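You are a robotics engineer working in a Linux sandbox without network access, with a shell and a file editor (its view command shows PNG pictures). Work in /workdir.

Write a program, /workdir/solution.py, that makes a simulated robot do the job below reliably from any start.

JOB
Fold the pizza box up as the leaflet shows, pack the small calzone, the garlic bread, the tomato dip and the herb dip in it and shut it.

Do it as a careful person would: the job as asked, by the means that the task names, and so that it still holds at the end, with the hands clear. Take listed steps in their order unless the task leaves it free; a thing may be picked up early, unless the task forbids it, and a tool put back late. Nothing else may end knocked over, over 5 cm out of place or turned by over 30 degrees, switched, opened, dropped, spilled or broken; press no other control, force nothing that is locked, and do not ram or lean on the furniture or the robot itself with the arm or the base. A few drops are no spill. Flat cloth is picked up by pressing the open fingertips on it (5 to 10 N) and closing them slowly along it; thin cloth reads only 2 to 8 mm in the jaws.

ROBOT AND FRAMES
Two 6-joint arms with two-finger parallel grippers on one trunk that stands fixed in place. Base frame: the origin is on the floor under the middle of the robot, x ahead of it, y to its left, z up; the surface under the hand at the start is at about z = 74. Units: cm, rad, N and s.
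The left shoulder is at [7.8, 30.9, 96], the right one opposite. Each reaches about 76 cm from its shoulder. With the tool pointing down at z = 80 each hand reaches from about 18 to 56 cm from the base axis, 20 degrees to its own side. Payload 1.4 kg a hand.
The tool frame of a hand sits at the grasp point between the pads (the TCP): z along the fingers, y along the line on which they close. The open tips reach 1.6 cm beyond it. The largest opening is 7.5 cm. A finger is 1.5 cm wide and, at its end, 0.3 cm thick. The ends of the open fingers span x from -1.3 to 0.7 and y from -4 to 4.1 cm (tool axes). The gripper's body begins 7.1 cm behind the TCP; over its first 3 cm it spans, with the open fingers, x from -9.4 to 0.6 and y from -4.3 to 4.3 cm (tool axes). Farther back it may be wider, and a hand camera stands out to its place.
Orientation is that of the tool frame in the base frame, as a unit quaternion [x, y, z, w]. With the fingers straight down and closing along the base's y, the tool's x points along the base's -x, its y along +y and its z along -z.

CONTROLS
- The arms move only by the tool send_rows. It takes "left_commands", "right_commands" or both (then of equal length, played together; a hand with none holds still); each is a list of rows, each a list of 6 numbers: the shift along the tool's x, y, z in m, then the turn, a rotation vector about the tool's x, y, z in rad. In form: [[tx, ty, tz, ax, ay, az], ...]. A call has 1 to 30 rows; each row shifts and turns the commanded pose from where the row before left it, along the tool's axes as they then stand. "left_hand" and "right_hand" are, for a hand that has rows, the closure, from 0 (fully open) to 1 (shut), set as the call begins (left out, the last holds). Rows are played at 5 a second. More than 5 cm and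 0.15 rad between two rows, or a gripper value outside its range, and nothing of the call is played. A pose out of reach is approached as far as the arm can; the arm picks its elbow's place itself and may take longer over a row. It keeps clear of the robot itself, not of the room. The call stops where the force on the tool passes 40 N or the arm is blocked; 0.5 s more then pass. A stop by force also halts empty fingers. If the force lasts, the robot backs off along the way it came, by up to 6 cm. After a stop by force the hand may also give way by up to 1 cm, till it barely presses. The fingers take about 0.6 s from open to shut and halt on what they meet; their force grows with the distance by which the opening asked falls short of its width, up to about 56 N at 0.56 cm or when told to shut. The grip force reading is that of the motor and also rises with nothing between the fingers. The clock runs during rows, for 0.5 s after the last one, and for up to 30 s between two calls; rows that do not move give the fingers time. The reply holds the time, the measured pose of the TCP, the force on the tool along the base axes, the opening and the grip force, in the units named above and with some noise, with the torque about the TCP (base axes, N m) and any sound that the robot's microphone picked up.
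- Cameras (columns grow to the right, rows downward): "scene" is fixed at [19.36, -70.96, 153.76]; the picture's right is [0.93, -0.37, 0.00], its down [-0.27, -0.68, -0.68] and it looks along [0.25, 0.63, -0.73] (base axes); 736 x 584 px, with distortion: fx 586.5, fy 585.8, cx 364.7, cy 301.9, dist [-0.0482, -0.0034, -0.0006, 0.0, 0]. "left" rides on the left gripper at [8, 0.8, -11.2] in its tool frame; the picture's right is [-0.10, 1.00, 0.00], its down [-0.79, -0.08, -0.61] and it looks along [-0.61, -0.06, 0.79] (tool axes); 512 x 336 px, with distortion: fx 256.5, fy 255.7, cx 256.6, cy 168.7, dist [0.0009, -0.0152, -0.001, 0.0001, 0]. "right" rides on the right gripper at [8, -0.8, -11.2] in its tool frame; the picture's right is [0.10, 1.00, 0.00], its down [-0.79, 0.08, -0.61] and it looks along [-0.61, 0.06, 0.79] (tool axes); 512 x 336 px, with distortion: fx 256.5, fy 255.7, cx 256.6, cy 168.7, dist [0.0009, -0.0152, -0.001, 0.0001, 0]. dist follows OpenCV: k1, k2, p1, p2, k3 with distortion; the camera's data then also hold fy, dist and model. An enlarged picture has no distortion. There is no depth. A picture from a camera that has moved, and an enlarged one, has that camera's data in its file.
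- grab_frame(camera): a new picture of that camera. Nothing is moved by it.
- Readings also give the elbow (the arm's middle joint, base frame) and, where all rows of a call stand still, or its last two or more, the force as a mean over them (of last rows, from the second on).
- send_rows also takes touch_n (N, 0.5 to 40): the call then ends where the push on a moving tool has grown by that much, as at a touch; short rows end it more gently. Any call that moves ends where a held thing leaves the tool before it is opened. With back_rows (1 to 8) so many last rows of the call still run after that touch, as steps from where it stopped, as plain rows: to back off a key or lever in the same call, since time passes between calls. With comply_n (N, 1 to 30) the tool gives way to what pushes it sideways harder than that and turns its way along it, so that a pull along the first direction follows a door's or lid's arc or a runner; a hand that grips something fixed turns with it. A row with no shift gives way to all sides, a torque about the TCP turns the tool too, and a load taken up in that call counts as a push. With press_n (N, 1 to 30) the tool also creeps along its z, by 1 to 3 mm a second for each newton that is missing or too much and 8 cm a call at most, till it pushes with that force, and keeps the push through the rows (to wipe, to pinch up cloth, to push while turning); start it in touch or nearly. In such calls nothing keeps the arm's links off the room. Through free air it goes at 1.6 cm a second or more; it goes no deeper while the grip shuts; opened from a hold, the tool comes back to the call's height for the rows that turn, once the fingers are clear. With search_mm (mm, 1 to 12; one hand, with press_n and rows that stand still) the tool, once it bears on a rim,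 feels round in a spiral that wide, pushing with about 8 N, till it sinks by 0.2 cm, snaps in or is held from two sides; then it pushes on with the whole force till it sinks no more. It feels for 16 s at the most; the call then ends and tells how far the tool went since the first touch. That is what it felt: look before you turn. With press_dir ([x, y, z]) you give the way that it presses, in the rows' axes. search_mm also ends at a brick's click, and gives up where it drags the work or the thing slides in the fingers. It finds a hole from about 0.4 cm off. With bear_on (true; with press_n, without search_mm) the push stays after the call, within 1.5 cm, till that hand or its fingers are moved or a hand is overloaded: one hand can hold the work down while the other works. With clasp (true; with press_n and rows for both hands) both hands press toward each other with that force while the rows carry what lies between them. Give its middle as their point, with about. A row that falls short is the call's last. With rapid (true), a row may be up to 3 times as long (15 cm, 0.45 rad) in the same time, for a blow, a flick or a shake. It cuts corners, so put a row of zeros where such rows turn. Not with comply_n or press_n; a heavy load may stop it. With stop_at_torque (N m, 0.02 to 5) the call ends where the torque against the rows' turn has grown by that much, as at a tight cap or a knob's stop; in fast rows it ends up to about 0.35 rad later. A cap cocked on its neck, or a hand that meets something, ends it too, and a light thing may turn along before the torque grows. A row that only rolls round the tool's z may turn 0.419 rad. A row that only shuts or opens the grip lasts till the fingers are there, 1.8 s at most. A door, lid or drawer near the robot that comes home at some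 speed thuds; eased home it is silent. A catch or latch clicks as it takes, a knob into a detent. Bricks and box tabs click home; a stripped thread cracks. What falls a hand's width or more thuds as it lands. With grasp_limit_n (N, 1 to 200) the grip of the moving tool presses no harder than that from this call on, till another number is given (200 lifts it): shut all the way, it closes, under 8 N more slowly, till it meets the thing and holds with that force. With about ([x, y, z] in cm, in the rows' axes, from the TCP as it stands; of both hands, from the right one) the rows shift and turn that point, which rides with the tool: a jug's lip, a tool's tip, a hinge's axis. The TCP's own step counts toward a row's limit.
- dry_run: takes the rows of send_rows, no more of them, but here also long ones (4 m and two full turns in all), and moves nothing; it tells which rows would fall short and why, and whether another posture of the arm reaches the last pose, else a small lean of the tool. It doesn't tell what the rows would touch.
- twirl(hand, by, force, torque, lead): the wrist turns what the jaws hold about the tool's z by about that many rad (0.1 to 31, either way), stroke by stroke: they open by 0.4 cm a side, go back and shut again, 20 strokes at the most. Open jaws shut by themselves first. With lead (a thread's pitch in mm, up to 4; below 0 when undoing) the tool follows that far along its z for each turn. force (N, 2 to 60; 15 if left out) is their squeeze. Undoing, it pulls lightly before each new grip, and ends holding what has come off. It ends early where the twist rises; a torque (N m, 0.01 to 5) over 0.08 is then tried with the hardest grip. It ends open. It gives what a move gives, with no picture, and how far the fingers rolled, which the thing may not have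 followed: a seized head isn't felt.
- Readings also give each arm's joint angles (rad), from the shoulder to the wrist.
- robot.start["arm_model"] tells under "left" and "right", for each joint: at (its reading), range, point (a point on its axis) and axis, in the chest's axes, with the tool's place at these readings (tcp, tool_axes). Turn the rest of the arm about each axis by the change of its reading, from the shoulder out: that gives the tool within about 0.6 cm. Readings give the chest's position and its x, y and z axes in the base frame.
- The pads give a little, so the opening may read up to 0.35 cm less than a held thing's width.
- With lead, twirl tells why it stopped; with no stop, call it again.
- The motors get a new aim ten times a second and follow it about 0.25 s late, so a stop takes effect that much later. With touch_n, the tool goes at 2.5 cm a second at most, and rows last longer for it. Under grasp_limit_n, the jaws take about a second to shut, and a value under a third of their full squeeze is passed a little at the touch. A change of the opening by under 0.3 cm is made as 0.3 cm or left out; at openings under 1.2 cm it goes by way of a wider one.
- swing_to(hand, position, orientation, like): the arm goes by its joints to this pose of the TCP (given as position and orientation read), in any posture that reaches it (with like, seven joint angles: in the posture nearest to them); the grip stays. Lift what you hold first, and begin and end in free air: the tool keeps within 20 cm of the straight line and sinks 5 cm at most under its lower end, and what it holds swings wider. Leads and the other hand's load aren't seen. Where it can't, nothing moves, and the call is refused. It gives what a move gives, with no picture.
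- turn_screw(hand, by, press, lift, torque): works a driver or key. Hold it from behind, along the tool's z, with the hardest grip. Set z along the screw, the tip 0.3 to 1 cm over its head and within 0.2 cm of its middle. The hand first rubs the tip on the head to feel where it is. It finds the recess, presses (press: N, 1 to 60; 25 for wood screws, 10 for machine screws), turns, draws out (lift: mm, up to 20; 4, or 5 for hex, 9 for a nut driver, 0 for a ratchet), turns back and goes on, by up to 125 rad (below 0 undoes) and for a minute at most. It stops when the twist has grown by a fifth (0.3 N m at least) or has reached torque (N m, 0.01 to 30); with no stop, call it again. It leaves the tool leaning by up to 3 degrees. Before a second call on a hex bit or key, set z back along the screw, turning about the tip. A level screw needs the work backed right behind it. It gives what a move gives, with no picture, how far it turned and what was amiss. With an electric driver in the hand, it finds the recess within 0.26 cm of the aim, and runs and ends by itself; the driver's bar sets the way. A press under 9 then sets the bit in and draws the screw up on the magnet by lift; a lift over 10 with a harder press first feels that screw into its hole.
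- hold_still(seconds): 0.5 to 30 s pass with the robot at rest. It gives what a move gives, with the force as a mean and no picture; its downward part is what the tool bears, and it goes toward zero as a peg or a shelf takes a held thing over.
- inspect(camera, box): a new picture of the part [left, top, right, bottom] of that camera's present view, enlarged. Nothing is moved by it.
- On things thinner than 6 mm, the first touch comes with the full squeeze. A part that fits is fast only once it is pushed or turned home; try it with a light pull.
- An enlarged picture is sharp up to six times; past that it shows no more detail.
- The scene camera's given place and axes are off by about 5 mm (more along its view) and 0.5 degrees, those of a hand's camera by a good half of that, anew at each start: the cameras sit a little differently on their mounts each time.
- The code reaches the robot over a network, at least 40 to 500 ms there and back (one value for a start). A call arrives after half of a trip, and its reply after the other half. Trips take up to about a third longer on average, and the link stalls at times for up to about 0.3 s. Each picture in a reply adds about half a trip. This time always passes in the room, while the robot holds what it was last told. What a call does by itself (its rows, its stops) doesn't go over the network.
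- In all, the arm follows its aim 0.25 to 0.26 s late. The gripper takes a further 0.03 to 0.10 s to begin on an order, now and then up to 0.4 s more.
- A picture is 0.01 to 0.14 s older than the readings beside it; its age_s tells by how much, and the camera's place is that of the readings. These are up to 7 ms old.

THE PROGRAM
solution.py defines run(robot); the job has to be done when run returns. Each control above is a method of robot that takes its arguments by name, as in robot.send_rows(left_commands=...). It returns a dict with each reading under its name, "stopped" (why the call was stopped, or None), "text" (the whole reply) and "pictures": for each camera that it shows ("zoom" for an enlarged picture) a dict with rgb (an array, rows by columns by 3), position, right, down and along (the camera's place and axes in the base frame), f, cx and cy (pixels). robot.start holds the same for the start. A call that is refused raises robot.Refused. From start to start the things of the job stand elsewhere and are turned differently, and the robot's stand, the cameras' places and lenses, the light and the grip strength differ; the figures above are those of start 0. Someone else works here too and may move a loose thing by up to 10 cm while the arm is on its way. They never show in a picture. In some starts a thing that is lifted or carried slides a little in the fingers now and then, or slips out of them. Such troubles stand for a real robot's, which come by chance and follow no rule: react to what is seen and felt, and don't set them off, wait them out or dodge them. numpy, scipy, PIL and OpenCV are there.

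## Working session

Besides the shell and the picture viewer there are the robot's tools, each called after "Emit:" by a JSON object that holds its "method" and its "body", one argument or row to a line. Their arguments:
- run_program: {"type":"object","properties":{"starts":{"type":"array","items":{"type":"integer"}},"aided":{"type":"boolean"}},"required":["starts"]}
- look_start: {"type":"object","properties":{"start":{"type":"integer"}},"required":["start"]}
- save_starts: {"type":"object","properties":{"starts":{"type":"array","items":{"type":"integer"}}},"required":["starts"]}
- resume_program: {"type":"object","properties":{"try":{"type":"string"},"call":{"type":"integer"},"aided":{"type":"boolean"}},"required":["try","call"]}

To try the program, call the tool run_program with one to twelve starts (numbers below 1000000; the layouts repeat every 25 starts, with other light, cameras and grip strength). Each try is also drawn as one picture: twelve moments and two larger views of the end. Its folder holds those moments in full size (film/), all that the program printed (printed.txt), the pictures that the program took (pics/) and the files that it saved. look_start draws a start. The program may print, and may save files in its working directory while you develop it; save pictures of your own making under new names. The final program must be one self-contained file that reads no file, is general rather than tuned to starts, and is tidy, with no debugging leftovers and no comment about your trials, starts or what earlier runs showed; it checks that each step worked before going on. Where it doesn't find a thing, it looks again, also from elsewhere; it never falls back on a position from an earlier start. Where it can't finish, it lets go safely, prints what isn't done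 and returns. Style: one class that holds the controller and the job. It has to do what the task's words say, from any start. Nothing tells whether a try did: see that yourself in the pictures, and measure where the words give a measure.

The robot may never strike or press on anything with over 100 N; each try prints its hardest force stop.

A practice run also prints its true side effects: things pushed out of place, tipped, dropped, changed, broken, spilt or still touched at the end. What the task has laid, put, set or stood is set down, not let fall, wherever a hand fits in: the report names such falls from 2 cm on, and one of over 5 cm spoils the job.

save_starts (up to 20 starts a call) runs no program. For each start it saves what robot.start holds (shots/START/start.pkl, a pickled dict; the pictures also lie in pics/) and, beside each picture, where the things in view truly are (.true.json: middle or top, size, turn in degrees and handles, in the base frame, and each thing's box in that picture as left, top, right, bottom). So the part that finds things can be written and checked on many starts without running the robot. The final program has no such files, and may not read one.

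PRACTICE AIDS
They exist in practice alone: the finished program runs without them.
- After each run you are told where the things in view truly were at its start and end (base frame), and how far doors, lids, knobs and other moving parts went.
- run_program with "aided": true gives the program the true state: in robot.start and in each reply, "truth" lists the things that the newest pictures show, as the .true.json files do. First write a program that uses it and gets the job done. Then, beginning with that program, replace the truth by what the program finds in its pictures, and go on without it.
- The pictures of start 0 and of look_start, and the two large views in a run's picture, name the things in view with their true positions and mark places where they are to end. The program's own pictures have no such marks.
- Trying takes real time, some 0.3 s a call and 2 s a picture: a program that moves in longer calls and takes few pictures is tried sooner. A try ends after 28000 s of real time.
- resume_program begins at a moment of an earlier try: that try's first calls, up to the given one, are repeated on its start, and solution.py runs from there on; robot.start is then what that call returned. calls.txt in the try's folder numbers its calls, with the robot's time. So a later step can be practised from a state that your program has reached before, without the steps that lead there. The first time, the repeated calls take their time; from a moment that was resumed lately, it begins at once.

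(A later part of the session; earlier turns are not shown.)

```bash
cd /workdir && wc -l src/*.py && ls runs | tail -15 && cat runs/072_start102/log.txt | cut -c1-220 | head -150
```

```text
   414 src/a_geom.py
   312 src/b_vision.py
   372 src/c_motion.py
   252 src/d_looking.py
   311 src/e_ways.py
   802 src/f_steps.py
     4 src/z_run.py
  2467 total
071_start76
071_start77
071_start89
072_start102
072_start56
072_start57
072_start69
072_start74
072_start79
072_start83
072_start84
072_start87
072_start90
072_start91
072_start96
flaws [39.83 -13.27 23.23] 4.8 [1 2 1 2 2 1 1 1 1 1 1 1 1 2 2 2 1 2 2 1 1 1 1]
flaws [39.85 -13.28 23.25] 5.0 [0 2 1 1 2 1 1 1 1 1 1 1 1 2 2 2 1 2 2 1 1 1 1]
flaws [39.85 -13.27 23.25] 5.0 [0 2 1 1 2 1 1 1 1 1 1 1 1 2 2 2 1 2 2 1 1 1 1]
scene 0.8080725906366282 [1.15 0.43 0.22 -0.56 -0.02 -1.29]
== calibrate: call 83, 110 s, real 119
spot calzone 0.89 [62.34 37.24 184. ] 1.0
spot garlic bread 0.84 [49.42 35.9 8. ] 1.0
spot tomato dip 0.75 [27.38 -37.16 0. ] 0.0
spot herb dip 0.65 [37.76 -50.64 0. ] 0.0
== find_things: call 105, 140 s, real 150
spot tomato dip 0.73 [27.54 -37.16 0. ] 0.0
carry tomato dip 0.0 0.0 1.3 [4.7 4.7 4.7 4.7 4.7]
spot tomato dip 0.72 [27.54 -37.32 0. ] 0.0
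 picked 7.7 N r [-21.1 -17.4 1. ] e [-0. 0.1 -0.1] F [0 0 4] w4.58
 set r [-26.6 -29.6 1. ] e [-0.1 0. 0. ] F [0 0 1] w4.58
spot tomato dip 0.73 [27.5 -50.66 0. ] 0.0
== make_room: call 148, 207 s, real 225
hold 0.2
 edge r [-1.6 -17.6 0.6] e [-0.1 0.4 -0.2] F [2 -5 2] w5.00
 edge r [-1.3 -17.5 0.6] e [0.2 0.4 -0.2] F [0 -4 1] w5.00
 upright 186 r [-1.7 -9.2 3.4] e [-0.2 -0. 0. ] F [0 -2 1] w5.00 fr=68 to=5 in=4
look 199 0.68 [39.8 -13.3 23.4] fr=80(80)
place [39. -9. 18.] cost 2.1+0.0 10
 around 225 l [6.8 5.1 16.3] e [0. 0.1 -0.2] F [0 0 1] w7.49
look 249 0.72 [39.2 -8.7 18.3] rs=41(42)
place [43.5 -11.5 6. ] cost 2.4+0.0 34
 around 296 l [-10.6 5. 7.4] e [-0. -0. -0.1] F [0 1 0] w7.49 rfe=-10
look 320 0.73 [43.6 -12.2 3.3] ls=44(42)
== start_sides: call 320, 388 s, real 682
place [39. -9. 10.] cost 1.4+0.0 7
look 342 0.78 [38.8 -6.7 9.3] fr=44(42)
look 357 0.84 [38.9 -6.9 9.4] fr=14(14)
 over 373 l [-7.4 2.1 2.2] e [0.6 -0.9 1. ] F [0 0 5] w0.21 lbe=-20 lfe=-21 ls=145
look 384 0.82 [38.6 -8.1 8. ] ls=85(86)
place [39. -3. 21.] cost 1.0+0.0 7
 ear 424 r [-3.7 -8. 1.7] e [0.2 0. -0.1] F [2 -1 -1] w7.46 lfe=139
 by l [-9.5 3.4 3.6] e [0.3 -0.1 -0.1] F [-1 0 15] w0.21
look 439 0.76 [39.2 -2.1 22.8] ls=84(85) lfe=79(78)
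 over 453 l [8.4 5.9 1.7] e [0.4 -0.1 0.4] F [0 -1 5] w0.21 rbe=-24 rfe=-24 rs=146
look 464 0.70 [39.7 -2. 23. ] rs=86(86) rfe=-6(-12)
place [40.5 -5.5 21. ] cost 3.1+1.5 49
 ear 500 r [4. -8.2 1.6] e [0.1 -0.2 -0.2] F [-1 0 -2] w7.49 rfe=142
 by l [9.7 6. 2.9] e [0. 0.2 0. ] F [-1 2 11] w0.21
look 517 0.80 [40. -5.3 20.9] rs=84(84) rfe=81(81)
== raise_sides: call 517, 616 s, real 1116
hold 2.3
hold 2.3
 swept 542 l [-5.2 9.6 1.9] e [0.2 -0. 0. ] F [0 2 0] w0.00 lbe=110 ls=90
 swept 558 l [6.4 8.8 1.8] e [0. 0.1 -0.1] F [-2 2 0] w0.00 lbe=60 rbe=113 ls=86
look 565 0.73 [40. -5.4 20.9] lbe=59(60) rbe=63(65)
== fold_back_ears: call 569, 685 s, real 1231
hold 0.6
 upright 597 r [-1.5 -9.1 3.3] e [-0. 0.1 -0.1] F [1 -1 1] w5.00 lfe=85 ls=82 fr=69 to=4 rfe=86
place [37.5 -7.5 12. ] cost 0.5+0.0 16
look 619 0.71 [37.3 -7.3 12.2] lfe=78(87)
look 632 0.78 [37.4 -6.3 12.4] fr=53(51)
hold 1.3
 stroke 662 r [1.7 -9. 5.1] e [0.2 0.6 3.2] F [0 0 18] w0.00 lfe=96 ls=85 fr=91 to=59 in=31 rfe=96
look 673 0.71 [37.3 -6.2 12.5] fr=51(52) to=54(31) in=0(24)
 stroke 688 r [1.5 -9.9 1.6] e [0. -0.2 0.5] F [0 0 3] w0.84 lfe=90 ls=88 fr=90 to=70 in=110 rfe=90 rs=88
 held 8.0 N 701 r [1.4 -9.8 2.1] e [-0.1 0.1 -0.1] F [0 -1 -4] w0.91 to=66 in=114
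 seat 710 r [1.5 -10. 1.5] e [0. -0. -0.7] F [0 0 14] w0.94
 held 32.8 N 723 r [1.5 -10. 2.4] e [-0.1 0. 0.2] F [0 0 -4] w0.84
 seat 732 r [1.5 -10. 2. ] e [0. -0. -0.2] F [0 0 17] w0.84
 held 7.1 N 741 r [1.4 -9.9 2.4] e [-0.1 0.1 0.2] F [0 -1 0] w0.88 to=62 in=118
 seat 750 r [1.6 -9.9 0.7] e [0.1 0.1 -1.5] F [0 0 13] w0.94
 held 5.5 N 761 r [1.6 -9.9 2.2] e [-0. 0. -0.] F [0 0 -4] w0.91
 seat 770 r [1.7 -9.9 0.7] e [0.1 -0. -1.5] F [0 0 10] w0.94
 held 8.1 N 783 r [1.7 -9.9 2.4] e [0. 0. 0.2] F [1 -1 -4] w0.91
 seat 792 r [1.7 -10. 1.7] e [0.1 -0. -0.5] F [0 0 13] w0.94
 held 5.8 N 805 r [1.7 -10. 2.1] e [-0.1 -0. -0.1] F [0 0 -4] w0.91
 seat 814 r [1.6 -10. 1.1] e [-0.1 -0. -1.1] F [0 0 12] w0.94
look 825 0.81 [37.5 -6.3 12.6] fr=54(53) to=33(39) in=74(71)
 stroke 844 r [1.6 -9.6 5. ] e [0.1 0.2 3.9] F [-1 0 20] w0.00 lfe=93 fr=91 to=74 in=66 rfe=93
look 855 0.81 [37.4 -6.3 12.7] fr=55(53) to=35(42) in=74(70)
 stroke 874 r [1.6 -9.6 5. ] e [0.1 0.2 3.9] F [-2 0 19] w0.00 lfe=93 fr=91 to=79 in=66 rfe=93
look 885 0.75 [37.5 -6.2 12.8] fr=53(53) to=55(45) in=56(68)
 stroke 904 r [1.7 -9.6 4.9] e [0.2 0.1 3.8] F [-1 0 19] w0.00 lfe=91 ls=90 fr=90 to=93 rfe=91
look 915 0.75 [37.6 -6.4 12.8] fr=53(53) to=54(52) in=58(62)
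 stroke 934 r [1.5 -9.1 4.8] e [0. 0.7 3.6] F [-2 0 16] w0.00 lfe=88 ls=90 fr=68 in=69
look 945 0.72 [37.5 -6.4 12.8] fr=53(53) to=53(51) in=66(69)
 stroke 964 r [1.6 -9.1 4.8] e [0.1 0.7 3.7] F [-1 0 19] w0.00 lfe=90 fr=62 in=72 rfe=90
look 975 0.71 [37.5 -6.4 12.8] fr=51(52) to=55(49) in=64(70)
FAIL 975 roll_front:2079 RuntimeError: the tabs do not go into their slots
 end
look 997 0.77 [37.5 -6.3 12.8] fr=51(52) to=56(49) in=62(70)
hold 3.3
look 1012 0.74 [37.5 -6.3 12.8] to=56(49)
 stroke 1031 r [-1.2 -9.6 4.9] e [0.3 0.2 3.7] F [-2 0 20] w0.00 lfe=90 fr=89 to=96 in=62 rfe=90
look 1042 0.75 [37.5 -6.4 12.8] fr=53(53) to=55(56) in=59(58)
 stroke 1061 r [1.5 -8.8 4.8] e [0. 0.9 3.7] F [-2 1 19] w0.00 lfe=91 ls=90 fr=62 to=47 in=74 rfe=91
look 1072 0.80 [37.6 -6.3 12.8] fr=54(53) to=50(48) in=69(70)
 stroke 1091 r [-1.5 -8.4 1.2] e [0. 1.3 0.1] F [2 4 1] w0.00 lfe=90 fr=88 to=70 in=94 rfe=90
look 1102 0.76 [37.6 -6.4 12.9] fr=56(54) to=38(51) in=82(68)
 stroke 1121 r [1.4 -8.9 4.8] e [-0.1 0.9 3.7] F [-1 0 18] w0.00 lfe=92 fr=60 to=45 in=76 rfe=92
look 1132 0.76 [37.6 -6.4 13. ] fr=55(53) to=31(47) in=87(71)
 stroke 1151 r [0.1 -9.8 4.9] e [0.1 -0.1 3.7] F [-2 0 21] w0.00 lfe=90 fr=89 to=93 in=67 rfe=90
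look 1162 0.78 [37.7 -6.6 12.9] fr=55(54) to=52(53) in=65(65)
 stroke 1181 r [1.5 -9.1 4.8] e [0. 0.7 3.7] F [-2 1 18] w0.00 fr=68
look 1192 0.71 [37.7 -6.5 12.9] fr=56(55) to=54(53) in=67(67) lfe=80(87) rfe=81(87)
 stroke 1211 r [1.7 -9.7 4.8] e [0.2 0.1 3.7] F [-2 0 19] w0.00 fr=89 to=96 in=63
look 1222 0.78 [37.7 -6.5 12.9] fr=54(54) to=35(55) in=84(62)
 stroke 1241 r [0.2 -9.1 4.7] e [0.2 0.7 3.5] F [-2 0 19] w0.00 fr=73 to=50 in=72
look 1252 0.79 [37.8 -6.8 12.9] fr=55(54) to=50(50) in=68(69)
FAIL 1252 roll_front:2079 RuntimeError: the tabs do not go into their slots
 end
look 1274 0.77 [37.8 -6.6 12.8] fr=53(54) to=58(50) in=58(69)
hold 5.1
look 1291 0.76 [37.6 -6.4 12.8] to=56(50) in=61(69)
 stroke 1310 r [1.7 -9.8 4.9] e [0.2 -0. 3.8] F [-2 0 19] w0.00 lfe=90 fr=90 to=93 in=66 rfe=90
look 1321 0.77 [37.8 -6.6 12.9] fr=55(54) to=53(54) in=64(64)
 stroke 1340 r [1.7 -9.2 4.8] e [0.2 0.6 3.7] F [-2 0 20] w0.00 fr=64 in=67
look 1351 0.76 [37.7 -6.6 12.9] fr=53(52) to=54(53) in=65(68)
 stroke 1370 r [0.2 -8.9 4.8] e [0.2 0.9 3.7] F [-2 1 20] w0.00 lfe=91 fr=61 to=47 in=74 rfe=91
look 1381 0.78 [37.8 -6.8 12.8] fr=57(53) to=24(48) in=88(70)
 stroke 1400 r [1.8 -9.5 4.9] e [0.3 0.3 3.8] F [-1 0 21] w0.00 lfe=90 fr=89 to=93 rfe=90
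look 1411 0.79 [37.7 -6.6 12.9] fr=54(54) to=53(53) in=64(65)
 stroke 1430 r [1.7 -9.6 4.8] e [0.2 0.2 3.7] F [-2 0 19] w0.00 lfe=90 fr=89 to=96 rfe=90
look 1441 0.80 [37.8 -6.8 12.9] fr=54(53) to=54(57) in=59(58)
 stroke 1460 r [1.6 -9.2 4.8] e [0.1 0.6 3.6] F [-1 0 20] w0.00 lfe=88 ls=90 fr=67 to=54 in=66
look 1471 0.73 [37.9 -6.5 13. ] fr=53(54) to=53(54) in=67(67)
 stroke 1490 r [1.7 -9.8 4.9] e [0.2 -0. 3.7] F [-2 0 20] w0.00 fr=90 to=94
look 1501 0.79 [37.9 -6.7 12.9] fr=55(54) to=52(55) in=64(62)
 stroke 1520 r [1.8 -9.5 4.8] e [0.3 0.2 3.7] F [-1 0 19] w0.00 lfe=90 fr=90 to=96 rfe=90
look 1531 0.77 [37.9 -6.7 12.9] fr=55(53) to=39(57) in=74(58)
FAIL 1531 roll_front:2079 RuntimeError: the tabs do not go into their slots
 end
```

```bash
cd /workdir && sed -n 1,414p src/a_geom.py
```

```text
"""Folds the pizza box, packs it and shuts it. Lengths in cm, angles in degrees, joints in rad."""
import contextlib
import functools
import itertools
import re
from types import SimpleNamespace

import cv2
import numpy as np
from scipy.optimize import least_squares
from scipy.sparse.csgraph import dijkstra
from scipy.spatial.distance import cdist
from scipy.spatial.transform import Rotation

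HANDS = ('left', 'right')
OTHER = {'left': 'right', 'right': 'left'}
TABLE = 74.0
EX, EY, UP = np.eye(3)


# ---------------------------------------------------------------- poses (4 x 4 matrices)

def vec(*values):
    return np.array(values, float)


def unit(v):
    return v / np.linalg.norm(v, axis=-1, keepdims=True)


def cos(degrees):
    return np.cos(np.radians(degrees))


def sin(degrees):
    return np.sin(np.radians(degrees))


def shift(*offset):
    pose = np.eye(4)
    pose[:3, 3] = np.ravel(offset)
    return pose


def spin(rotvec, about=(0, 0, 0)):
    """The turn by one or many rotation vectors (rad) about a point."""
    pose = np.tile(np.eye(4), np.shape(rotvec)[:-1] + (1, 1))
    pose[..., :3, :3] = Rotation.from_rotvec(rotvec).as_matrix()
    pose[..., :3, 3] = about - pose[..., :3, :3] @ about
    return pose


def turn(axis, degrees, about=(0, 0, 0)):
    return spin(np.radians(degrees) * axis, about)


def rotvec_of(pose):
    return Rotation.from_matrix(pose[..., :3, :3]).as_rotvec()


def apply(pose, points):
    return np.asarray(points) @ pose[:3, :3].T + pose[:3, 3]


def on_table(x, y, yaw=0.0):
    return shift(x, y, TABLE) @ turn(UP, yaw)


def table_grid(low, high, cell):
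    return np.dstack(np.meshgrid(*map(np.arange, low, high, (cell, cell)), TABLE, indexing='ij'))


def yaw_of(pose):
    return np.degrees(np.arctan2(pose[1, 0], pose[0, 0]))


def apart(a, b):
    """How far two poses lie apart on the table."""
    return np.linalg.norm((a - b)[:2, 3])


def difference(a, b):
    """Shift and rotation vector, in the base axes, that lead from pose a to pose b."""
    return np.concatenate([b[..., :3, 3] - a[..., :3, 3], rotvec_of(b @ np.linalg.inv(a))], -1)


def nudge(pose, step):
    return shift(step[:3]) @ spin(step[3:], pose[:3, 3]) @ pose


# ---------------------------------------------------------------- the arms

JOINTS = [0, 1, 3, 4, 5, 6]  # the third of the seven readings is no joint
STIFFNESS = vec(80, 80, 80, 10, 10, 10) * 100  # N cm per rad
FRICTION = vec(5.8, 7.8, 10, 17.5, 15.5, 12.2) / 1000  # how far a moving joint trails its aim
LOAD_FRICTION = vec(0, 2.2, 1.5, 3, 3, 0) / 1000  # and how much more for each N m that it bears
DRAG = vec(0, 0, 0, .4, .4, .4)  # by how many rows a joint lags behind the first three
# The usual shift and tilt of each joint and of the camera's mount, and the sag of joints 2 to 5.
FLAWS = np.r_[np.repeat([.6, .008] + [.15, .006] * 5 + [.3, .006], 3), .003, .003, .015, .015]
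PLAY = np.diag(np.repeat([.05, .0025], 3) ** 2)  # the variance that such flaws do not explain
EYE = vec(8, 0, -11.2)  # a hand's camera in the tool frame
SIGHT = unit(vec(-.38, 0, .92))  # its line of sight to where the fingers are not in the way
TIP = 1.6  # the fingertips lie this far beyond the TCP
OPEN = 7.5
# The hand as balls in the tool frame: x, z, radius for a finger; x, y, z, radius for the rest.
FINGER_BALLS = vec(
    (0, 1.3, .3), (0, .5, .35), (-1.2, .5, .35), (0, -.5, .4), (-1.2, -.5, .4), (-2.4, -.5, .4),
    (-.1, -1.8, .65), (-1.8, -1.8, .65), (-3.5, -1.8, .65),
    (-.3, -3.2, .95), (-2.2, -3.2, .95), (-4, -3.2, .95), (-5.7, -3.5, .95),
    (-.5, -5, 1.4), (-2.5, -5, 1.4), (-4.5, -5, 1.4), (-6.7, -4.7, 1.4), (-8.8, -4.8, 1.4))
PALM_BALLS = vec(
    *[(x, y, -7.5, 1.7) for x in (-8, -5.6, -3.2, -.8) for y in (-3, 0, 3)],
    *[(-4.4, 0, z, 3.1) for z in (-10.5, -13.5, -16.5)], (-8.3, 0, -10.5, 2),
    (1, 0, -11.7, 1), (3.3, 0, -11.7, 1), (5.6, 0, -11.7, 1), (8.6, 0, -11.7, 2.4))


def arm_from(model, chest):
    """The geometry of an arm from its entry in arm_model."""
    arm = SimpleNamespace(at=np.array(model['at'])[JOINTS], tool=shift(model['tcp'] + chest))
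    arm.low, arm.high = np.array(model['range'])[JOINTS].T
    point = arm.point = np.array(model['point'])[JOINTS] + chest
    axis = arm.axis = unit(np.array(model['axis'])[JOINTS])
    arm.tool[:3, :3] = Rotation.from_matrix(np.transpose(model['tool_axes'])).as_matrix()
    wrist = point[4] + axis[4] * ((point[5] - point[4]) @ axis[4])
    arm.wrist = apply(np.linalg.inv(arm.tool), wrist)
    set_flaws(arm, np.zeros(len(FLAWS)))
    fore = apply(spin(axis[2] * .24), unit(point[3] - point[2]))
    out = unit(point[4] - wrist)
    rods = [(1, point[1], point[2], 4.3, 7),
            (1, point[2] - 1.5 * axis[2], point[2] + 1.5 * axis[2], 5, 2),
            (2, point[3] - 21 * fore, point[3] - 18 * fore, 5, 2),
            (2, point[3] - 15 * fore, point[3], 3.8, 6),
            (2, point[3] - 1.5 * axis[2], point[3] + 1.5 * axis[2], 3.9, 2),
            (3, wrist + 4.5 * out, wrist + 7.5 * out, 3.8, 2),
            (3, (point[3] + point[4]) / 2, point[4], 3.8, 1)]
    arm.ball_link = [link for link, _, _, _, count in rods for _ in range(count)]
    arm.balls = vec(*[(*p, r) for _, a, b, r, count in rods for p in np.linspace(a, b, count)])
    arm.load = np.zeros((0, 4))
    return arm


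def set_flaws(arm, shares):
    """Sets how the real arm differs from its model, in shares of the usual flaws."""
    joints, mount, arm.sag = np.split(shares * FLAWS, (36, 42))
    arm.mount = nudge(shift(EYE), mount) @ shift(-EYE)
    arm.flaws = [shift(offset) @ spin(tilt + 4 * axis * (axis @ tilt), point)
                 for (offset, tilt), axis, point in zip(joints.reshape(6, 2, 3), arm.axis, arm.point)]


def links(arm, q, flawed=False):
    """For each row of joint angles, how the six links have moved from the model's posture."""
    q = np.atleast_2d(q)
    pose, poses = np.eye(4), []
    for i in range(6):
        if flawed:
            pose = pose @ arm.flaws[i]
        pose = pose @ spin(np.outer(q[:, i] - arm.at[i], arm.axis[i]), arm.point[i])
        poses.append(pose)
    return np.stack(poses, 1)


def joint_lines(arm, q):
    """Points and axes of the joints, and the pose of the tool."""
    moved = links(arm, q)
    points = np.einsum('nkij,kj->nki', moved[..., :3, :3], arm.point) + moved[..., :3, 3]
    return points, np.einsum('nkij,kj->nki', moved[..., :3, :3], arm.axis), moved[:, 5] @ arm.tool


def jacobian(arm, q, at=(0, 0, 0)):
    points, axes, tool = joint_lines(arm, q)
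    place = tool[:, :3, :3] @ at + tool[:, :3, 3]
    return np.concatenate([np.cross(axes, place[:, None] - points), axes], -1).swapaxes(1, 2)


def weight_torques(arm, q):
    """The torque of the arm's own weight on joints 2 to 5 (N m)."""
    points, axes, tool = joint_lines(arm, q)
    hand = (2 * points[:, 5:] + tool[:, None, :3, 3]) / 3
    middles = np.concatenate([(points[:, 1:5] + points[:, 2:6]) / 2, hand], 1)
    masses = np.triu(np.ones((4, 5))) * vec(1.3, 1, .45, .4, .7)
    levers = masses @ middles - masses.sum(1)[:, None] * points[:, 1:5]
    return .098 * np.sum(np.cross(levers, -UP) * axes[:, 1:5], -1)


def friction(arm, q):
    return FRICTION + LOAD_FRICTION * np.pad(abs(weight_torques(arm, q)), ((0, 0), (1, 1)))


def strain(arm, q, forces):
    """How far the joints' aims have to lie beyond them for a force at the fingertips."""
    return np.sum(jacobian(arm, q, TIP * UP)[:, :3] * np.asarray(forces)[..., None], 1) / STIFFNESS


def read_pose(arm, q):
    """The tool's pose as the robot reckons it."""
    return links(arm, q)[:, 5] @ arm.tool


def true_pose(arm, q):
    """The tool's pose with the flaws that the cameras have shown."""
    q = np.array(q, ndmin=2)
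    q[:, 1:5] += weight_torques(arm, q) * arm.sag
    return links(arm, q, flawed=True)[:, 5] @ arm.tool


def solve(arm, poses):
    """Joint angles of the flawless arm for tool poses, and the reach that is left over."""
    poses = np.concatenate([[arm.tool], np.reshape(poses, (-1, 4, 4))])
    x, y, z = poses[:, :3, 0], poses[:, :3, 1], poses[:, :3, 2]
    wrist = poses[:, :3, :3] @ arm.wrist + poses[:, :3, 3] - arm.point[0]
    outward = unit(wrist * (1, 1, 0))
    across = np.cross(UP, outward)
    fifth = unit(np.cross(z, across))

    def flat(v, ahead=outward):
        return np.sum(v * ahead, -1) + 1j * v[..., 2]

    shoulder, elbow, fourth = flat(arm.point[1:4] - arm.point[0], outward[0])
    pitch = flat(fifth) / flat(fifth)[0]
    span = flat(wrist) + (fourth - flat(wrist)[0]) * pitch - shoulder
    upper, fore, length = abs(elbow - shoulder), abs(fourth - elbow), abs(span)
    rise = np.angle(span) + np.arccos(
        np.clip((upper ** 2 + length ** 2 - fore ** 2) / (2 * upper * length), -1, 1))
    slope = np.angle(span - upper * np.exp(1j * rise))
    q = np.stack([
        np.arctan2(outward[:, 1], outward[:, 0]) * arm.axis[0, 2],
        -rise, rise - slope, slope - np.angle(pitch),
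        np.arcsin(np.sum(z * across, 1)) * np.sign(arm.axis[4] @ fifth[0]),
        np.arctan2(np.sum(fifth * y, 1), -np.sum(fifth * x, 1)) * np.sign(arm.axis[5] @ z[0])], 1)
    return q[1:] - q[0] + arm.at, (upper + fore - length)[1:]


def solve_true(arm, poses):
    """Joint readings at which the real arm has its tool at these poses."""
    poses = np.reshape(poses, (-1, 4, 4))
    q = solve(arm, poses)[0]
    weight = vec(1, 1, 1, 15, 15, 15)[:, None]
    for _ in range(6):
        miss = difference(true_pose(arm, q), poses)[..., None] * weight
        slope = (jacobian(arm, q) * weight).swapaxes(1, 2)
        step = np.linalg.solve(slope @ slope.swapaxes(1, 2) + .5 * np.eye(6), slope @ miss)
        q = np.clip(q + step[..., 0].clip(-.2, .2), arm.low + .01, arm.high - .01)
    if abs(miss).max() > 1:
        raise RuntimeError('a pose is out of reach')
    return q


def balls(arm, q, width):
    """The arm as balls: their middles for each posture, their radii and the room each likes."""
    x, z, radius = FINGER_BALLS.T
    fingers = [np.c_[x, side * (width / 2 + .8 * radius), z, radius] for side in (1, -1)]
    hand = np.vstack([PALM_BALLS, *fingers, arm.load])
    middles = np.vstack([arm.balls[:, :3], apply(arm.tool, hand[:, :3])])
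    moved = links(arm, q)[:, arm.ball_link + [5] * len(hand)]
    behind = np.r_[np.full(len(arm.balls), 99), TIP - hand[:, 2]]
    behind[len(behind) - len(arm.load):] = 99
    return SimpleNamespace(
        middle=np.einsum('nkij,kj->nki', moved[..., :3, :3], middles) + moved[..., :3, 3],
        radius=np.r_[arm.balls[:, 3], hand[:, 3]], room=(behind / 4).clip(.5, 3), at_tip=behind < TIP)


def claimed(arm, pose, force, width):
    """The room that a pushing arm takes up: the robot also keeps the commanded poses apart."""
    q = solve(arm, pose)[0]
    return balls(arm, np.vstack([q, q + strain(arm, q, force)]), width)


def block(pose, low, high):
    """An obstacle: a cuboid between two corners, given in the frame of a pose."""
    return np.linalg.inv(pose @ shift(np.add(low, high) / 2)), np.subtract(high, low) / 2


def block_distance(solid, points):
    beyond = np.abs(apply(solid[0], points)) - solid[1]
    return np.sqrt(np.square(np.maximum(beyond, 0)).sum(-1))


def finger_pose(point, tilt=0.0, lean=0.0, roll=0.0, width=0.0):
    """A tool pointing down with the tip of its -y finger at a point, closing along y.

    tilt swings the fingertips toward +y, lean toward -x, and roll turns the hand round them.
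    """
    axes = np.eye(4)
    axes[:3, :3] = Rotation.from_euler('XYZ', (tilt, lean + 180, -roll), degrees=True).as_matrix()
    return shift(point + width / 2 * vec(0, cos(tilt), sin(tilt)) - TIP * axes[:3, 2]) @ axes


UPRIGHT_FINGERS = [finger_pose(1.9 * UP, *angles) for angles in itertools.product(
    range(-30, 31, 15), range(-30, 31, 15), range(0, 360, 30))]


# ---------------------------------------------------------------- the box

CARD = .27


def box_panels():
    """The flat blank: origin in the middle of the base, y toward the lid, z up."""
    panels = {}

    def add(name, parent, pivot, outward, corners):
        corners = np.c_[corners, np.full(len(corners), CARD / 2)]
        pivot, outward = vec(*pivot, CARD / 2), vec(*outward, 0)
        hinge = shift(pivot)
        hinge[:3, :2] = np.transpose([np.cross(UP, outward), -outward])
        panels[name] = SimpleNamespace(parent=parent, hinge=hinge, corners=corners,
                                       length=((corners - pivot) @ outward).max())

    def both(*half):
        return list(half) + [(-x, y) for x, y in reversed(half)]

    add('base', None, (0, 0), (0, -1), both((9.65, -10.18), (9.65, 10.17)))
    add('front', 'base', (0, -10.18), (0, -1), both((9.8, -15.05), (9.8, -10.18)))
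    add('top', 'front', (0, -15.05), (0, -1), both((9.36, -15.75), (9.4, -15.05)))
    add('inner', 'top', (0, -15.75), (0, -1), both(
        (3.55, -20.4), (3.75, -20.7), (6.85, -20.7), (7.08, -20.4), (9.05, -20.4), (9.36, -15.75)))
    add('back', 'base', (0, 10.17), (0, 1), both((9.68, 10.17), (9.68, 15.04)))
    add('lid', 'back', (0, 15.04), (0, 1), both((9.27, 15.04), (9.27, 34.36)))
    add('flap', 'lid', (0, 34.36), (0, 1), both((8.72, 34.36), (7.55, 38.57)))
    for name, s in (('left', -1), ('right', 1)):
        side, flip = name + ' side', vec(s, 1)
        add(side, 'base', (9.65 * s, 0), (s, 0),
            flip * [(9.65, -9.82), (14.52, -9.82), (14.52, 9.82), (9.65, 9.82)])
        add(name + ' front ear', side, (12.17 * s, -9.82), (0, -1), flip * [
            (9.98, -15.77), (13.25, -15.77), (14.35, -13.75), (14.35, -9.82), (9.98, -9.82)])
        add(name + ' back ear', side, (12.17 * s, 9.82), (0, 1), flip * [
            (9.98, 9.82), (14.35, 9.82), (14.35, 13.5), (13.28, 15.53), (9.98, 15.53)])
        add(name + ' wing', 'lid', (9.2 * s, 26.3), (s, 0), flip * [
            (9.2, 15.75), (10.1, 16.05), (10.95, 16.7), (11.7, 17.6), (12.4, 18.7), (13.3, 20.35),
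            (13.3, 32.25), (9.2, 33.75)])
    return panels


PANELS = box_panels()


def panel_poses(box, folds):
    """For each panel, the pose that takes the flat blank's coordinates to where it stands."""
    poses = {None: box}
    for name, panel in PANELS.items():
        crease = turn(panel.hinge[:3, 0], -folds.get(name, 0), panel.hinge[:3, 3])
        poses[name] = poses[panel.parent] @ crease
    return poses


def polar(along, angle, radius):
    """A point of a panel folded by an angle, in the frame of its hinge (y points inward)."""
    return vec(along, -radius * cos(angle), radius * sin(angle))


FRONT = ('front', 'top', 'inner', 'left front ear', 'right front ear')
SIDES = ('left side', 'right side')
BACK_EARS = ('left back ear', 'right back ear')
LID = ('back', 'lid', 'flap', 'left wing', 'right wing')
# Rolling the inner wall in: y and z of the inner fingertip, tilt, opening, and force in y and z.
# HOOK creases the wall's top, TUCK takes the inner wall down, RETUCK one that has sprung open.
HOOK = ((-10, 10, 25, 5.5, 0, 0), (-9.3, 4.3, 25, 5.5, 0, 0), (-5.9, 5.7, 25, 5.5, 0, 0),
        (-3, 7.8, 22, 5.5, 1.5, .5), (0, 8.5, 20, 5.5, 2, 0), (2, 8.3, 20, 5.5, 2.5, -.5),
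        (3.3, 7.1, 20, 5.5, 2, -2), (3.7, 5.2, 20, 5.5, 1.5, -3), (3.7, 4.2, 14, 4.2, 2, -3),
        (3.2, 3.1, 7, 3.4, 2, -3), (2.3, 2.2, 0, 2.4, 2, -2), (1.2, 1.8, 0, 1.3, 2, 0))
TUCK = ((-4.5, 12, 20, 5.5, 0, 0), (-4, 8.2, 20, 5.5, 0, 0), (-2.7, 8.2, 20, 5.5, 1, 0),
        (.8, 8.2, 20, 5.5, 2, -.5), (3.3, 6.8, 15, 5.5, 3, -1.5), (4, 5.1, 10, 5.5, 1.6, -4),
        (3.8, 2.9, 5, 5.5, .7, -6), (3.7, 2.4, 3, 4.2, .7, -5), (3.1, 1.6, 0, 3.3, .7, -4),
        (2.2, 1, 0, 2.3, 1, -2), (.4, 1, 0, 0, 0, 0))
RETUCK = ((-4.2, 12.2, 56, 6.5, 0, 0), (-.9, 9.4, 56, 6.5, 0, 0), (3.2, 9.7, 56, 6.5, 3, 0),
          (3.2, 7.7, 46, 5.2, 3, -1), (3.7, 5.4, 27, 4.6, 2.5, -3), (3.7, 3.4, 14, 4.2, 1.5, -4),
          *TUCK[8:])
# Swinging the lid over: the angles of back wall and lid, how far from the flap's crease the
# fingertips push, their tilt, and force in y and z.
SWING = ((24, 30, 4.5, 60, -1, 0), (28, 36, 10, 60, -1, 0), (32, 36, 17.6, 60, -1.5, 0),
         (55, 35, 17.1, 55, -3, 1.5), (77, 35, 16.2, 50, -4.5, 1.5), (88, 37, 15, 50, -4, -.5))
# The open hand astride the crease between the two: y and z of the fingertip at the back wall,
# its tilt, and force in y and z.
ASTRIDE = {'wide': (12.6, 6, 36, -3.5, -1), 'over': (11.9, 2.8, 56, -3, -2),
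           'eased': (10.45, 2.7, 52, -2.5, -3), 'holding': (10.45, 2.7, 45, -1.5, -4),
           'home': (10.6, 2.6, 29, -1, -8)}
STRADDLE = 6.9
# Leading the flap in: the angles of lid and flap, and the push along the lid.
CRADLE = ((67, 80, 3), (67, 98, 4.5), (67, 114, 5.5), (67, 114, 5.5), (76, 114, 4.5), (84, 110, 3.5))


def flap_crease(back, lid):
    return panel_poses(np.eye(4), {'back': back, 'lid': lid})['lid'] @ PANELS['flap'].hinge


# ---------------------------------------------------------------- what goes into it

def oval(length, width, start=0, end=360):
    angles = np.linspace(start, end, 25)
    return np.c_[length / 2 * cos(angles), width / 2 * sin(angles), 0 * angles]


def dip(place, likeness):
    return SimpleNamespace(
        size=vec(4.8, 4.8, 2.9), outline=np.vstack([oval(4.7, 4.7), oval(3.9, 3.9)]), seen_at=2.9,
        yaws=[0], tilts=[0], squeeze=6.5, place=place, likeness=likeness)


# An item is known by an outline, at a height, with a likeness in log(red/green) and log(green/blue).
ITEMS = {
    'calzone': SimpleNamespace(
        size=vec(10.4, 5.4, 3), outline=oval(8.8, 8.8, 0, 180) - 2.3 * EY, seen_at=2,
        yaws=range(0, 360, 4), tilts=(0, -10), squeeze=5, place=(-3.5, 3),
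        likeness=lambda red, yellow: ramp(red, .26, .36) * ramp(yellow, .2, .3)),
    'garlic bread': SimpleNamespace(
        size=vec(10.4, 4.5, 2.4), outline=oval(10.6, 4.6), seen_at=1.5,
        yaws=range(0, 180, 4), tilts=(0, -10, 10), squeeze=5, place=(3.9, 3),
        likeness=lambda red, yellow: ramp(yellow - red, .14, .22) * ramp(red, 0, .06)),
    'tomato dip': dip((-5, -4.7), lambda red, yellow: ramp(red - yellow, .1, .4)),
    'herb dip': dip((5, -4.7), lambda red, yellow: ramp(-red, 0, .2))}
BOARD = SimpleNamespace(
    size=vec(27, 11.5, 1), outline=vec((-1, -1, 0), (1, -1, 0), (1, 1, 0), (-1, 1, 0)) * (13.5, 5.75, 0),
    seen_at=1, yaws=range(0, 180, 3), likeness=lambda red, yellow: ramp(red + yellow, .2, .42))
```

```bash
cd /workdir && grep -n "    def " src/f_steps.py src/e_ways.py src/d_looking.py src/c_motion.py | cut -c1-150; sed -n '/fold_back_ears/,$p' runs/072_start87/log.txt | cut -c1-200 | head -60
```

```text
src/f_steps.py:4:    def press(self, way, newtons):
src/f_steps.py:10:    def lift_off(self, hand):
src/f_steps.py:14:    def hold_down(self, *plans):
src/f_steps.py:31:    def take(self, hand, squeeze=200):
src/f_steps.py:36:    def hold_front(self, height=1.5):
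src/f_steps.py:47:    def let_go(self, rise, width=OPEN):
src/f_steps.py:52:    def room_at(self, place, aloft):
src/f_steps.py:61:    def best_place(self, liked, plans, aloft):
src/f_steps.py:70:        def work(offset):
src/f_steps.py:82:        def cost(offset):
src/f_steps.py:89:        def around(offset, most=1):
src/f_steps.py:93:        def risk(offset):
src/f_steps.py:108:    def bring(self, liked, *plans, aloft=False):
src/f_steps.py:121:    def take_aloft(self, way):
src/f_steps.py:139:    def until(self, least):
src/f_steps.py:151:    def raise_front(self):
src/f_steps.py:184:    def take_blank(self):
src/f_steps.py:190:    def lean_outward(self):
src/f_steps.py:201:    def start_sides(self):
src/f_steps.py:227:    def lay_front_down(self, plan, liked):
src/f_steps.py:251:    def raise_side(self, side):
src/f_steps.py:282:    def fold_front_ear(self, name):
src/f_steps.py:301:    def sweep(self, name, way, seconds):
src/f_steps.py:311:    def raise_sides(self):
src/f_steps.py:315:    def fold_back_ears(self):
src/f_steps.py:328:    def stroke(self, table):
src/f_steps.py:340:    def seat_tabs(self):
src/f_steps.py:360:    def tabs_are_in(self):
src/f_steps.py:364:    def look_at_front(self):
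src/f_steps.py:376:    def crease_front(self):
src/f_steps.py:390:    def roll_front(self):
src/f_steps.py:420:    def press_wall_top(self):
src/f_steps.py:439:    def set_back_ears(self):
src/f_steps.py:450:    def raise_lid(self):
src/f_steps.py:472:    def fold_wings(self):
src/f_steps.py:493:    def fold_flap(self):
src/f_steps.py:521:    def pick(self, name, hand, target):
src/f_steps.py:544:    def move_item(self, name, hand, target):
src/f_steps.py:569:    def make_room(self):
src/f_steps.py:589:    def hemmed_in(self, name, hand, by):
src/f_steps.py:596:    def draw_board(self, hand, distance=3.5):
src/f_steps.py:615:    def pack(self, name):
src/f_steps.py:637:    def bring_for_shutting(self):
src/f_steps.py:640:    def astride(self, way, stance, force=None):
src/f_steps.py:645:    def straddle(self, way):
src/f_steps.py:659:    def swing_lid_over(self):
src/f_steps.py:685:    def tuck_flap(self, swing):
src/f_steps.py:706:    def is_shut(self):
src/f_steps.py:709:    def flap_is_in(self):
src/f_steps.py:712:    def lower_lid(self):
src/f_steps.py:733:    def shut(self):
src/f_steps.py:757:    def stand_clear(self):
src/f_steps.py:769:    def steps(self):
src/f_steps.py:784:    def attempt(self, what, step, creases):
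src/f_steps.py:798:    def run(self):
src/e_ways.py:4:    def hinge(self, name):
src/e_ways.py:8:    def tipped(self, name, angle):
src/e_ways.py:15:    def best_aloft(self, name, options):
src/e_ways.py:25:    def press_options(points, height=CARD, width=OPEN, yaws=range(0, 360, 30), most=36):
src/e_ways.py:31:    def hold_way(self, hand, options, newtons, work):
src/e_ways.py:43:    def raise_options(self):
src/e_ways.py:58:    def handle_way(self, height, thickness, angle=90, outward=0):
src/e_ways.py:66:    def side_way(self, name):
src/e_ways.py:83:    def flatten_way(self):
src/e_ways.py:93:    def overbend_way(self, name):
src/e_ways.py:106:    def ear_way(self, name):
src/e_ways.py:125:    def sweep_options(self, name, angle, heights):
src/e_ways.py:140:    def sweep_stages(self, name, end):
src/e_ways.py:146:    def sweep_way(self, name, end, alone=False):
src/e_ways.py:153:    def back_ears_way(self):
src/e_ways.py:160:    def roll_options(self, table):
src/e_ways.py:167:    def roll_way(self, table=TUCK, alone=True):
src/e_ways.py:170:    def lift_way(self):
src/e_ways.py:183:    def wing_way(self, name):
src/e_ways.py:195:    def flap_way(self):
src/e_ways.py:210:    def swing_way(self):
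src/e_ways.py:226:    def brace_way(self):
src/e_ways.py:236:    def cradle_way(self):
src/e_ways.py:253:    def grasp_options(item):
src/e_ways.py:270:    def setting_way(self, name, hand, grasp, target):
src/e_ways.py:281:    def carrying_way(self, name, hand, grasp, end):
src/e_ways.py:303:    def moving_way(self, name, hand, target):
src/d_looking.py:4:    def camera_pose(self, hand, q, given):
src/d_looking.py:8:    def view(self, camera, around=None):
src/d_looking.py:29:    def state(self):
src/d_looking.py:32:    def lid_angle(self):
src/d_looking.py:35:    def corners(self, names=PANELS, box=None, **folds):
src/d_looking.py:39:    def vantages(self, hand, targets, distances, count):
src/d_looking.py:41:        def draw():
src/d_looking.py:60:    def overview(self, turns):
src/d_looking.py:70:    def survey(self):
src/d_looking.py:98:    def telling_poses(self, hand, count):
src/d_looking.py:118:    def fit_flaws(self, views):
src/d_looking.py:134:            def misses(guess):
src/d_looking.py:149:    def calibrate(self):
src/d_looking.py:173:    def look(self, hand, *names):
src/d_looking.py:178:        def merit(way):
src/d_looking.py:202:    def set_place(self, name, pose):
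src/d_looking.py:206:    def side_of(self, name):
src/d_looking.py:209:    def search(self, names, turns=(-35,)):
src/d_looking.py:217:    def locate(self, name, hand):
src/d_looking.py:231:    def spot(self, name, view):
src/d_looking.py:244:    def find_things(self):
src/c_motion.py:34:    def __init__(self, robot):
src/c_motion.py:59:    def joints(self, hand):
src/c_motion.py:62:    def pose(self, hand):
src/c_motion.py:65:    def tip(self, hand):
src/c_motion.py:68:    def goal(self, hand):
src/c_motion.py:71:    def call(self, control, **arguments):
src/c_motion.py:78:    def send(self, aims, **settings):
src/c_motion.py:111:    def wait(self, seconds):
src/c_motion.py:115:    def heed_stop(self, reply):
src/c_motion.py:122:    def break_off(self, hands, why):
src/c_motion.py:129:    def aims(self, hand, goals, forces):
src/c_motion.py:143:    def check_command(self, hand):
src/c_motion.py:150:    def staying(self, hand, rows=1):
src/c_motion.py:154:    def course(self, hand, poses, force=None, width=None, pace=1.5):
src/c_motion.py:172:    def follow(self, hand, poses, force=None, width=None, pace=1.5):
src/c_motion.py:175:    def together(self, ways):
src/c_motion.py:180:    def push(self, hand, force):
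src/c_motion.py:183:    def grip(self, hand, width, rows=2, **settings):
src/c_motion.py:189:    def pinch(self, hand, squeeze=200, rows=3):
src/c_motion.py:193:    def release(self, hand, width=OPEN):
src/c_motion.py:200:    def back_off(self, hand, distance):
src/c_motion.py:203:    def settle(self, hand, within=.15):
src/c_motion.py:219:    def solids(self, without=(), box=None, **folds):
src/c_motion.py:229:    def gaps(self, hand, q, width, solids):
src/c_motion.py:241:    def rate(self, hand, options, solids, frame=np.eye(4)):
src/c_motion.py:245:        def reach(poses, margin):
src/c_motion.py:272:    def best_beside(ways, body):
src/c_motion.py:283:    def best(self, hand, options, without=(), alone=False, frame=None):
src/c_motion.py:293:    def best_chain(stages, body):
src/c_motion.py:307:    def body(self, hand):
src/c_motion.py:311:    def claim(self, hand, resting=False):
src/c_motion.py:315:    def travel(self, hand, pose, width=None, without=()):
src/c_motion.py:321:        def tightness(q):
src/c_motion.py:327:        def line(a, b, step):
src/c_motion.py:365:    def rest_pose(self, hand):
src/c_motion.py:369:    def rest(self, hand):
== fold_back_ears: call 538, 703 s, real 1295
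hold 0.8
 upright 568 r [-1.5 -9.2 3.3] e [-0. 0. -0.1] F [0 -1 2] w5.00 fr=69 to=4
place [39. -12.5 8. ] cost 1.1+0.0 16
look 607 0.66 [38.7 -11. 8.1] fr=51(52)
hold 1.3
 stroke 637 r [-1.4 -9.7 4.7] e [0.1 -0.1 2.7] F [0 -2 21] w0.79 ls=86 lfe=91 fr=90 to=44 in=110
look 648 0.68 [38.7 -11.2 8.2] fr=52(53) to=79(33) in=0(61)
 stroke 667 r [0.1 -9.9 4.7] e [0.1 -0.1 3.5] F [-2 0 23] w0.68 lfe=90 fr=90 in=124
look 678 0.65 [38.6 -11.2 8.1] fr=48(53) to=77(33) in=26(71)
 stroke 697 r [0.2 -10. 4.7] e [0.2 -0.2 3.6] F [-2 0 24] w0.68 lfe=90 fr=90 to=37 in=125
look 708 0.83 [38.7 -11.4 8.1] fr=54(53) to=27(33) in=79(74)
 stroke 727 r [0.2 -9.9 4.7] e [0.2 -0.1 3.6] F [-3 0 23] w0.68 lfe=90 fr=90 in=127
look 738 0.73 [38.7 -11.4 8.1] fr=53(53) to=34(32) in=75(76)
 stroke 757 r [0.2 -9.9 4.7] e [0.2 -0.1 3.6] F [-2 0 23] w0.68 lfe=90 fr=90 in=126
look 768 0.68 [38.8 -11.5 8.1] fr=54(53) to=28(33) in=79(76)
 stroke 787 r [0.2 -9.8 4.7] e [0.2 0. 3.5] F [-2 0 24] w0.68 lfe=90 fr=90 in=128
look 798 0.68 [38.7 -11.3 8.1] fr=52(53) to=33(32) in=76(77)
 stroke 817 r [0.1 -10. 4.7] e [0.1 -0.2 3.5] F [-3 0 24] w0.68 lfe=90 fr=90 in=126
look 828 0.71 [38.8 -11.4 8.2] fr=53(53) to=26(33) in=83(77)
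FAIL 828 roll_front:2079 RuntimeError: the tabs do not go into their slots
 end
look 850 0.68 [38.8 -11.3 8.2] fr=52(53) to=33(33) in=75(77)
hold 4.5
 stroke 884 r [1.6 -10.1 4.7] e [0.1 -0.3 3.6] F [-2 0 22] w0.68 lfe=90 fr=90 in=126
look 895 0.66 [38.8 -11.2 8.2] fr=51(53) to=35(33) in=73(77)
 stroke 914 r [1.5 -10.1 4.7] e [0. -0.4 3.6] F [-2 -1 20] w0.68 lfe=90 fr=90 in=126
look 925 0.67 [38.8 -11.2 8.5] fr=51(53) to=34(33) in=74(77)
 stroke 944 r [1.7 -10.1 4.7] e [0.2 -0.3 3.6] F [-2 0 21] w0.68 lfe=90 fr=90 to=36 in=125
look 955 0.71 [38.8 -11.4 8.3] fr=52(53) to=28(33) in=77(77)
 stroke 974 r [1.7 -10. 4.7] e [0.2 -0.2 3.6] F [-2 0 22] w0.68 lfe=90 fr=90 to=37 in=126
look 985 0.73 [38.8 -11.4 8.6] fr=50(53) to=47(33) in=62(77)
 stroke 1004 r [1.7 -10. 4.7] e [0.2 -0.2 3.6] F [-1 0 22] w0.68 lfe=90 fr=90 in=126
look 1015 0.65 [38.9 -11.3 8.5] fr=51(53) to=34(33) in=74(77)
 stroke 1034 r [1.7 -10.1 4.7] e [0.2 -0.3 3.6] F [-1 0 21] w0.68 lfe=90 fr=90 in=126
look 1045 0.72 [38.9 -11.3 8.5] fr=53(53) to=33(33) in=75(77)
 stroke 1064 r [1.6 -10.1 4.7] e [0.1 -0.3 3.5] F [-2 0 22] w0.68 lfe=90 fr=90 in=126
look 1075 0.66 [38.9 -11.4 8.5] fr=52(53) to=35(33) in=72(77)
 stroke 1094 r [1.8 -10. 4.7] e [0.3 -0.2 3.6] F [-2 0 22] w0.68 lfe=90 fr=90 to=36 in=126
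look 1105 0.71 [38.9 -11.3 8.6] fr=52(53) to=33(33) in=74(77)
FAIL 1105 roll_front:2079 RuntimeError: the tabs do not go into their slots
 end
look 1127 0.66 [39. -11.4 8.5] fr=52(53) to=3(33) in=105(77)
hold 5.6
look 1144 0.60 [38.9 -11.3 8.4] to=1(33) in=105(77)
 stroke 1163 r [0.1 -10.1 4.7] e [0.1 -0.3 3.6] F [-2 0 23] w0.68 lfe=90 fr=90 in=126
look 1174 0.71 [39. -11.7 8.5] fr=55(53) to=-7(32) in=113(77)
 stroke 1193 r [1.6 -9.8 4.8] e [0.1 -0. 3.6] F [-7 0 27] w0.65 lfe=90 fr=90 to=38 in=125
look 1204 0.69 [39. -11.6 8.5] fr=53(53) to=30(33) in=79(77)
 stroke 1223 r [1.6 -9.7 5.1] e [0.1 0.1 3.9] F [-4 0 24] w0.00 lfe=93 fr=91 to=67 in=70 rfe=93
look 1234 0.69 [39.1 -11.6 8.5] fr=53(53) to=37(37) in=74(74) lfe=78(84)
 stroke 1253 r [0.3 -10. 4.7] e [0.3 -0.2 3.5] F [-2 0 23] w0.76 ls=90 lfe=90 fr=90 to=16 in=138
look 1264 0.71 [39.1 -11.9 8.5] fr=56(53) to=15(30) in=94(81)
 stroke 1283 r [-1.2 -9.7 4.1] e [0.3 0.1 3. ] F [-2 0 18] w0.90 ls=90 lfe=90 fr=91 to=34 in=131
look 1294 0.68 [39.1 -11.5 8.5] fr=52(53) to=25(33) in=89(81) lfe=78(84)
 stroke 1313 r [-1.8 -10.1 1.2] e [-0.3 -0.4 0. ] F [1 0 0] w0.83 lfe=90 fr=91 to=57 in=122
 held 4.3 N 1322 r [-1.9 -10.1 2. ] e [-0.1 0. -0.2] F [0 -1 0] w1.08
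 seat 1331 r [-2.7 -10.2 1.4] e [-0.9 -0.1 -0.8] F [4 0 14] w0.86
 held 7.9 N 1348 r [-2.5 -10.2 2.4] e [0.2 0. 0.2] F [2 0 2] w1.01
 seat 1357 r [-4. -10.4 0.7] e [-1.3 -0.1 -1.5] F [4 1 21] w0.86
```

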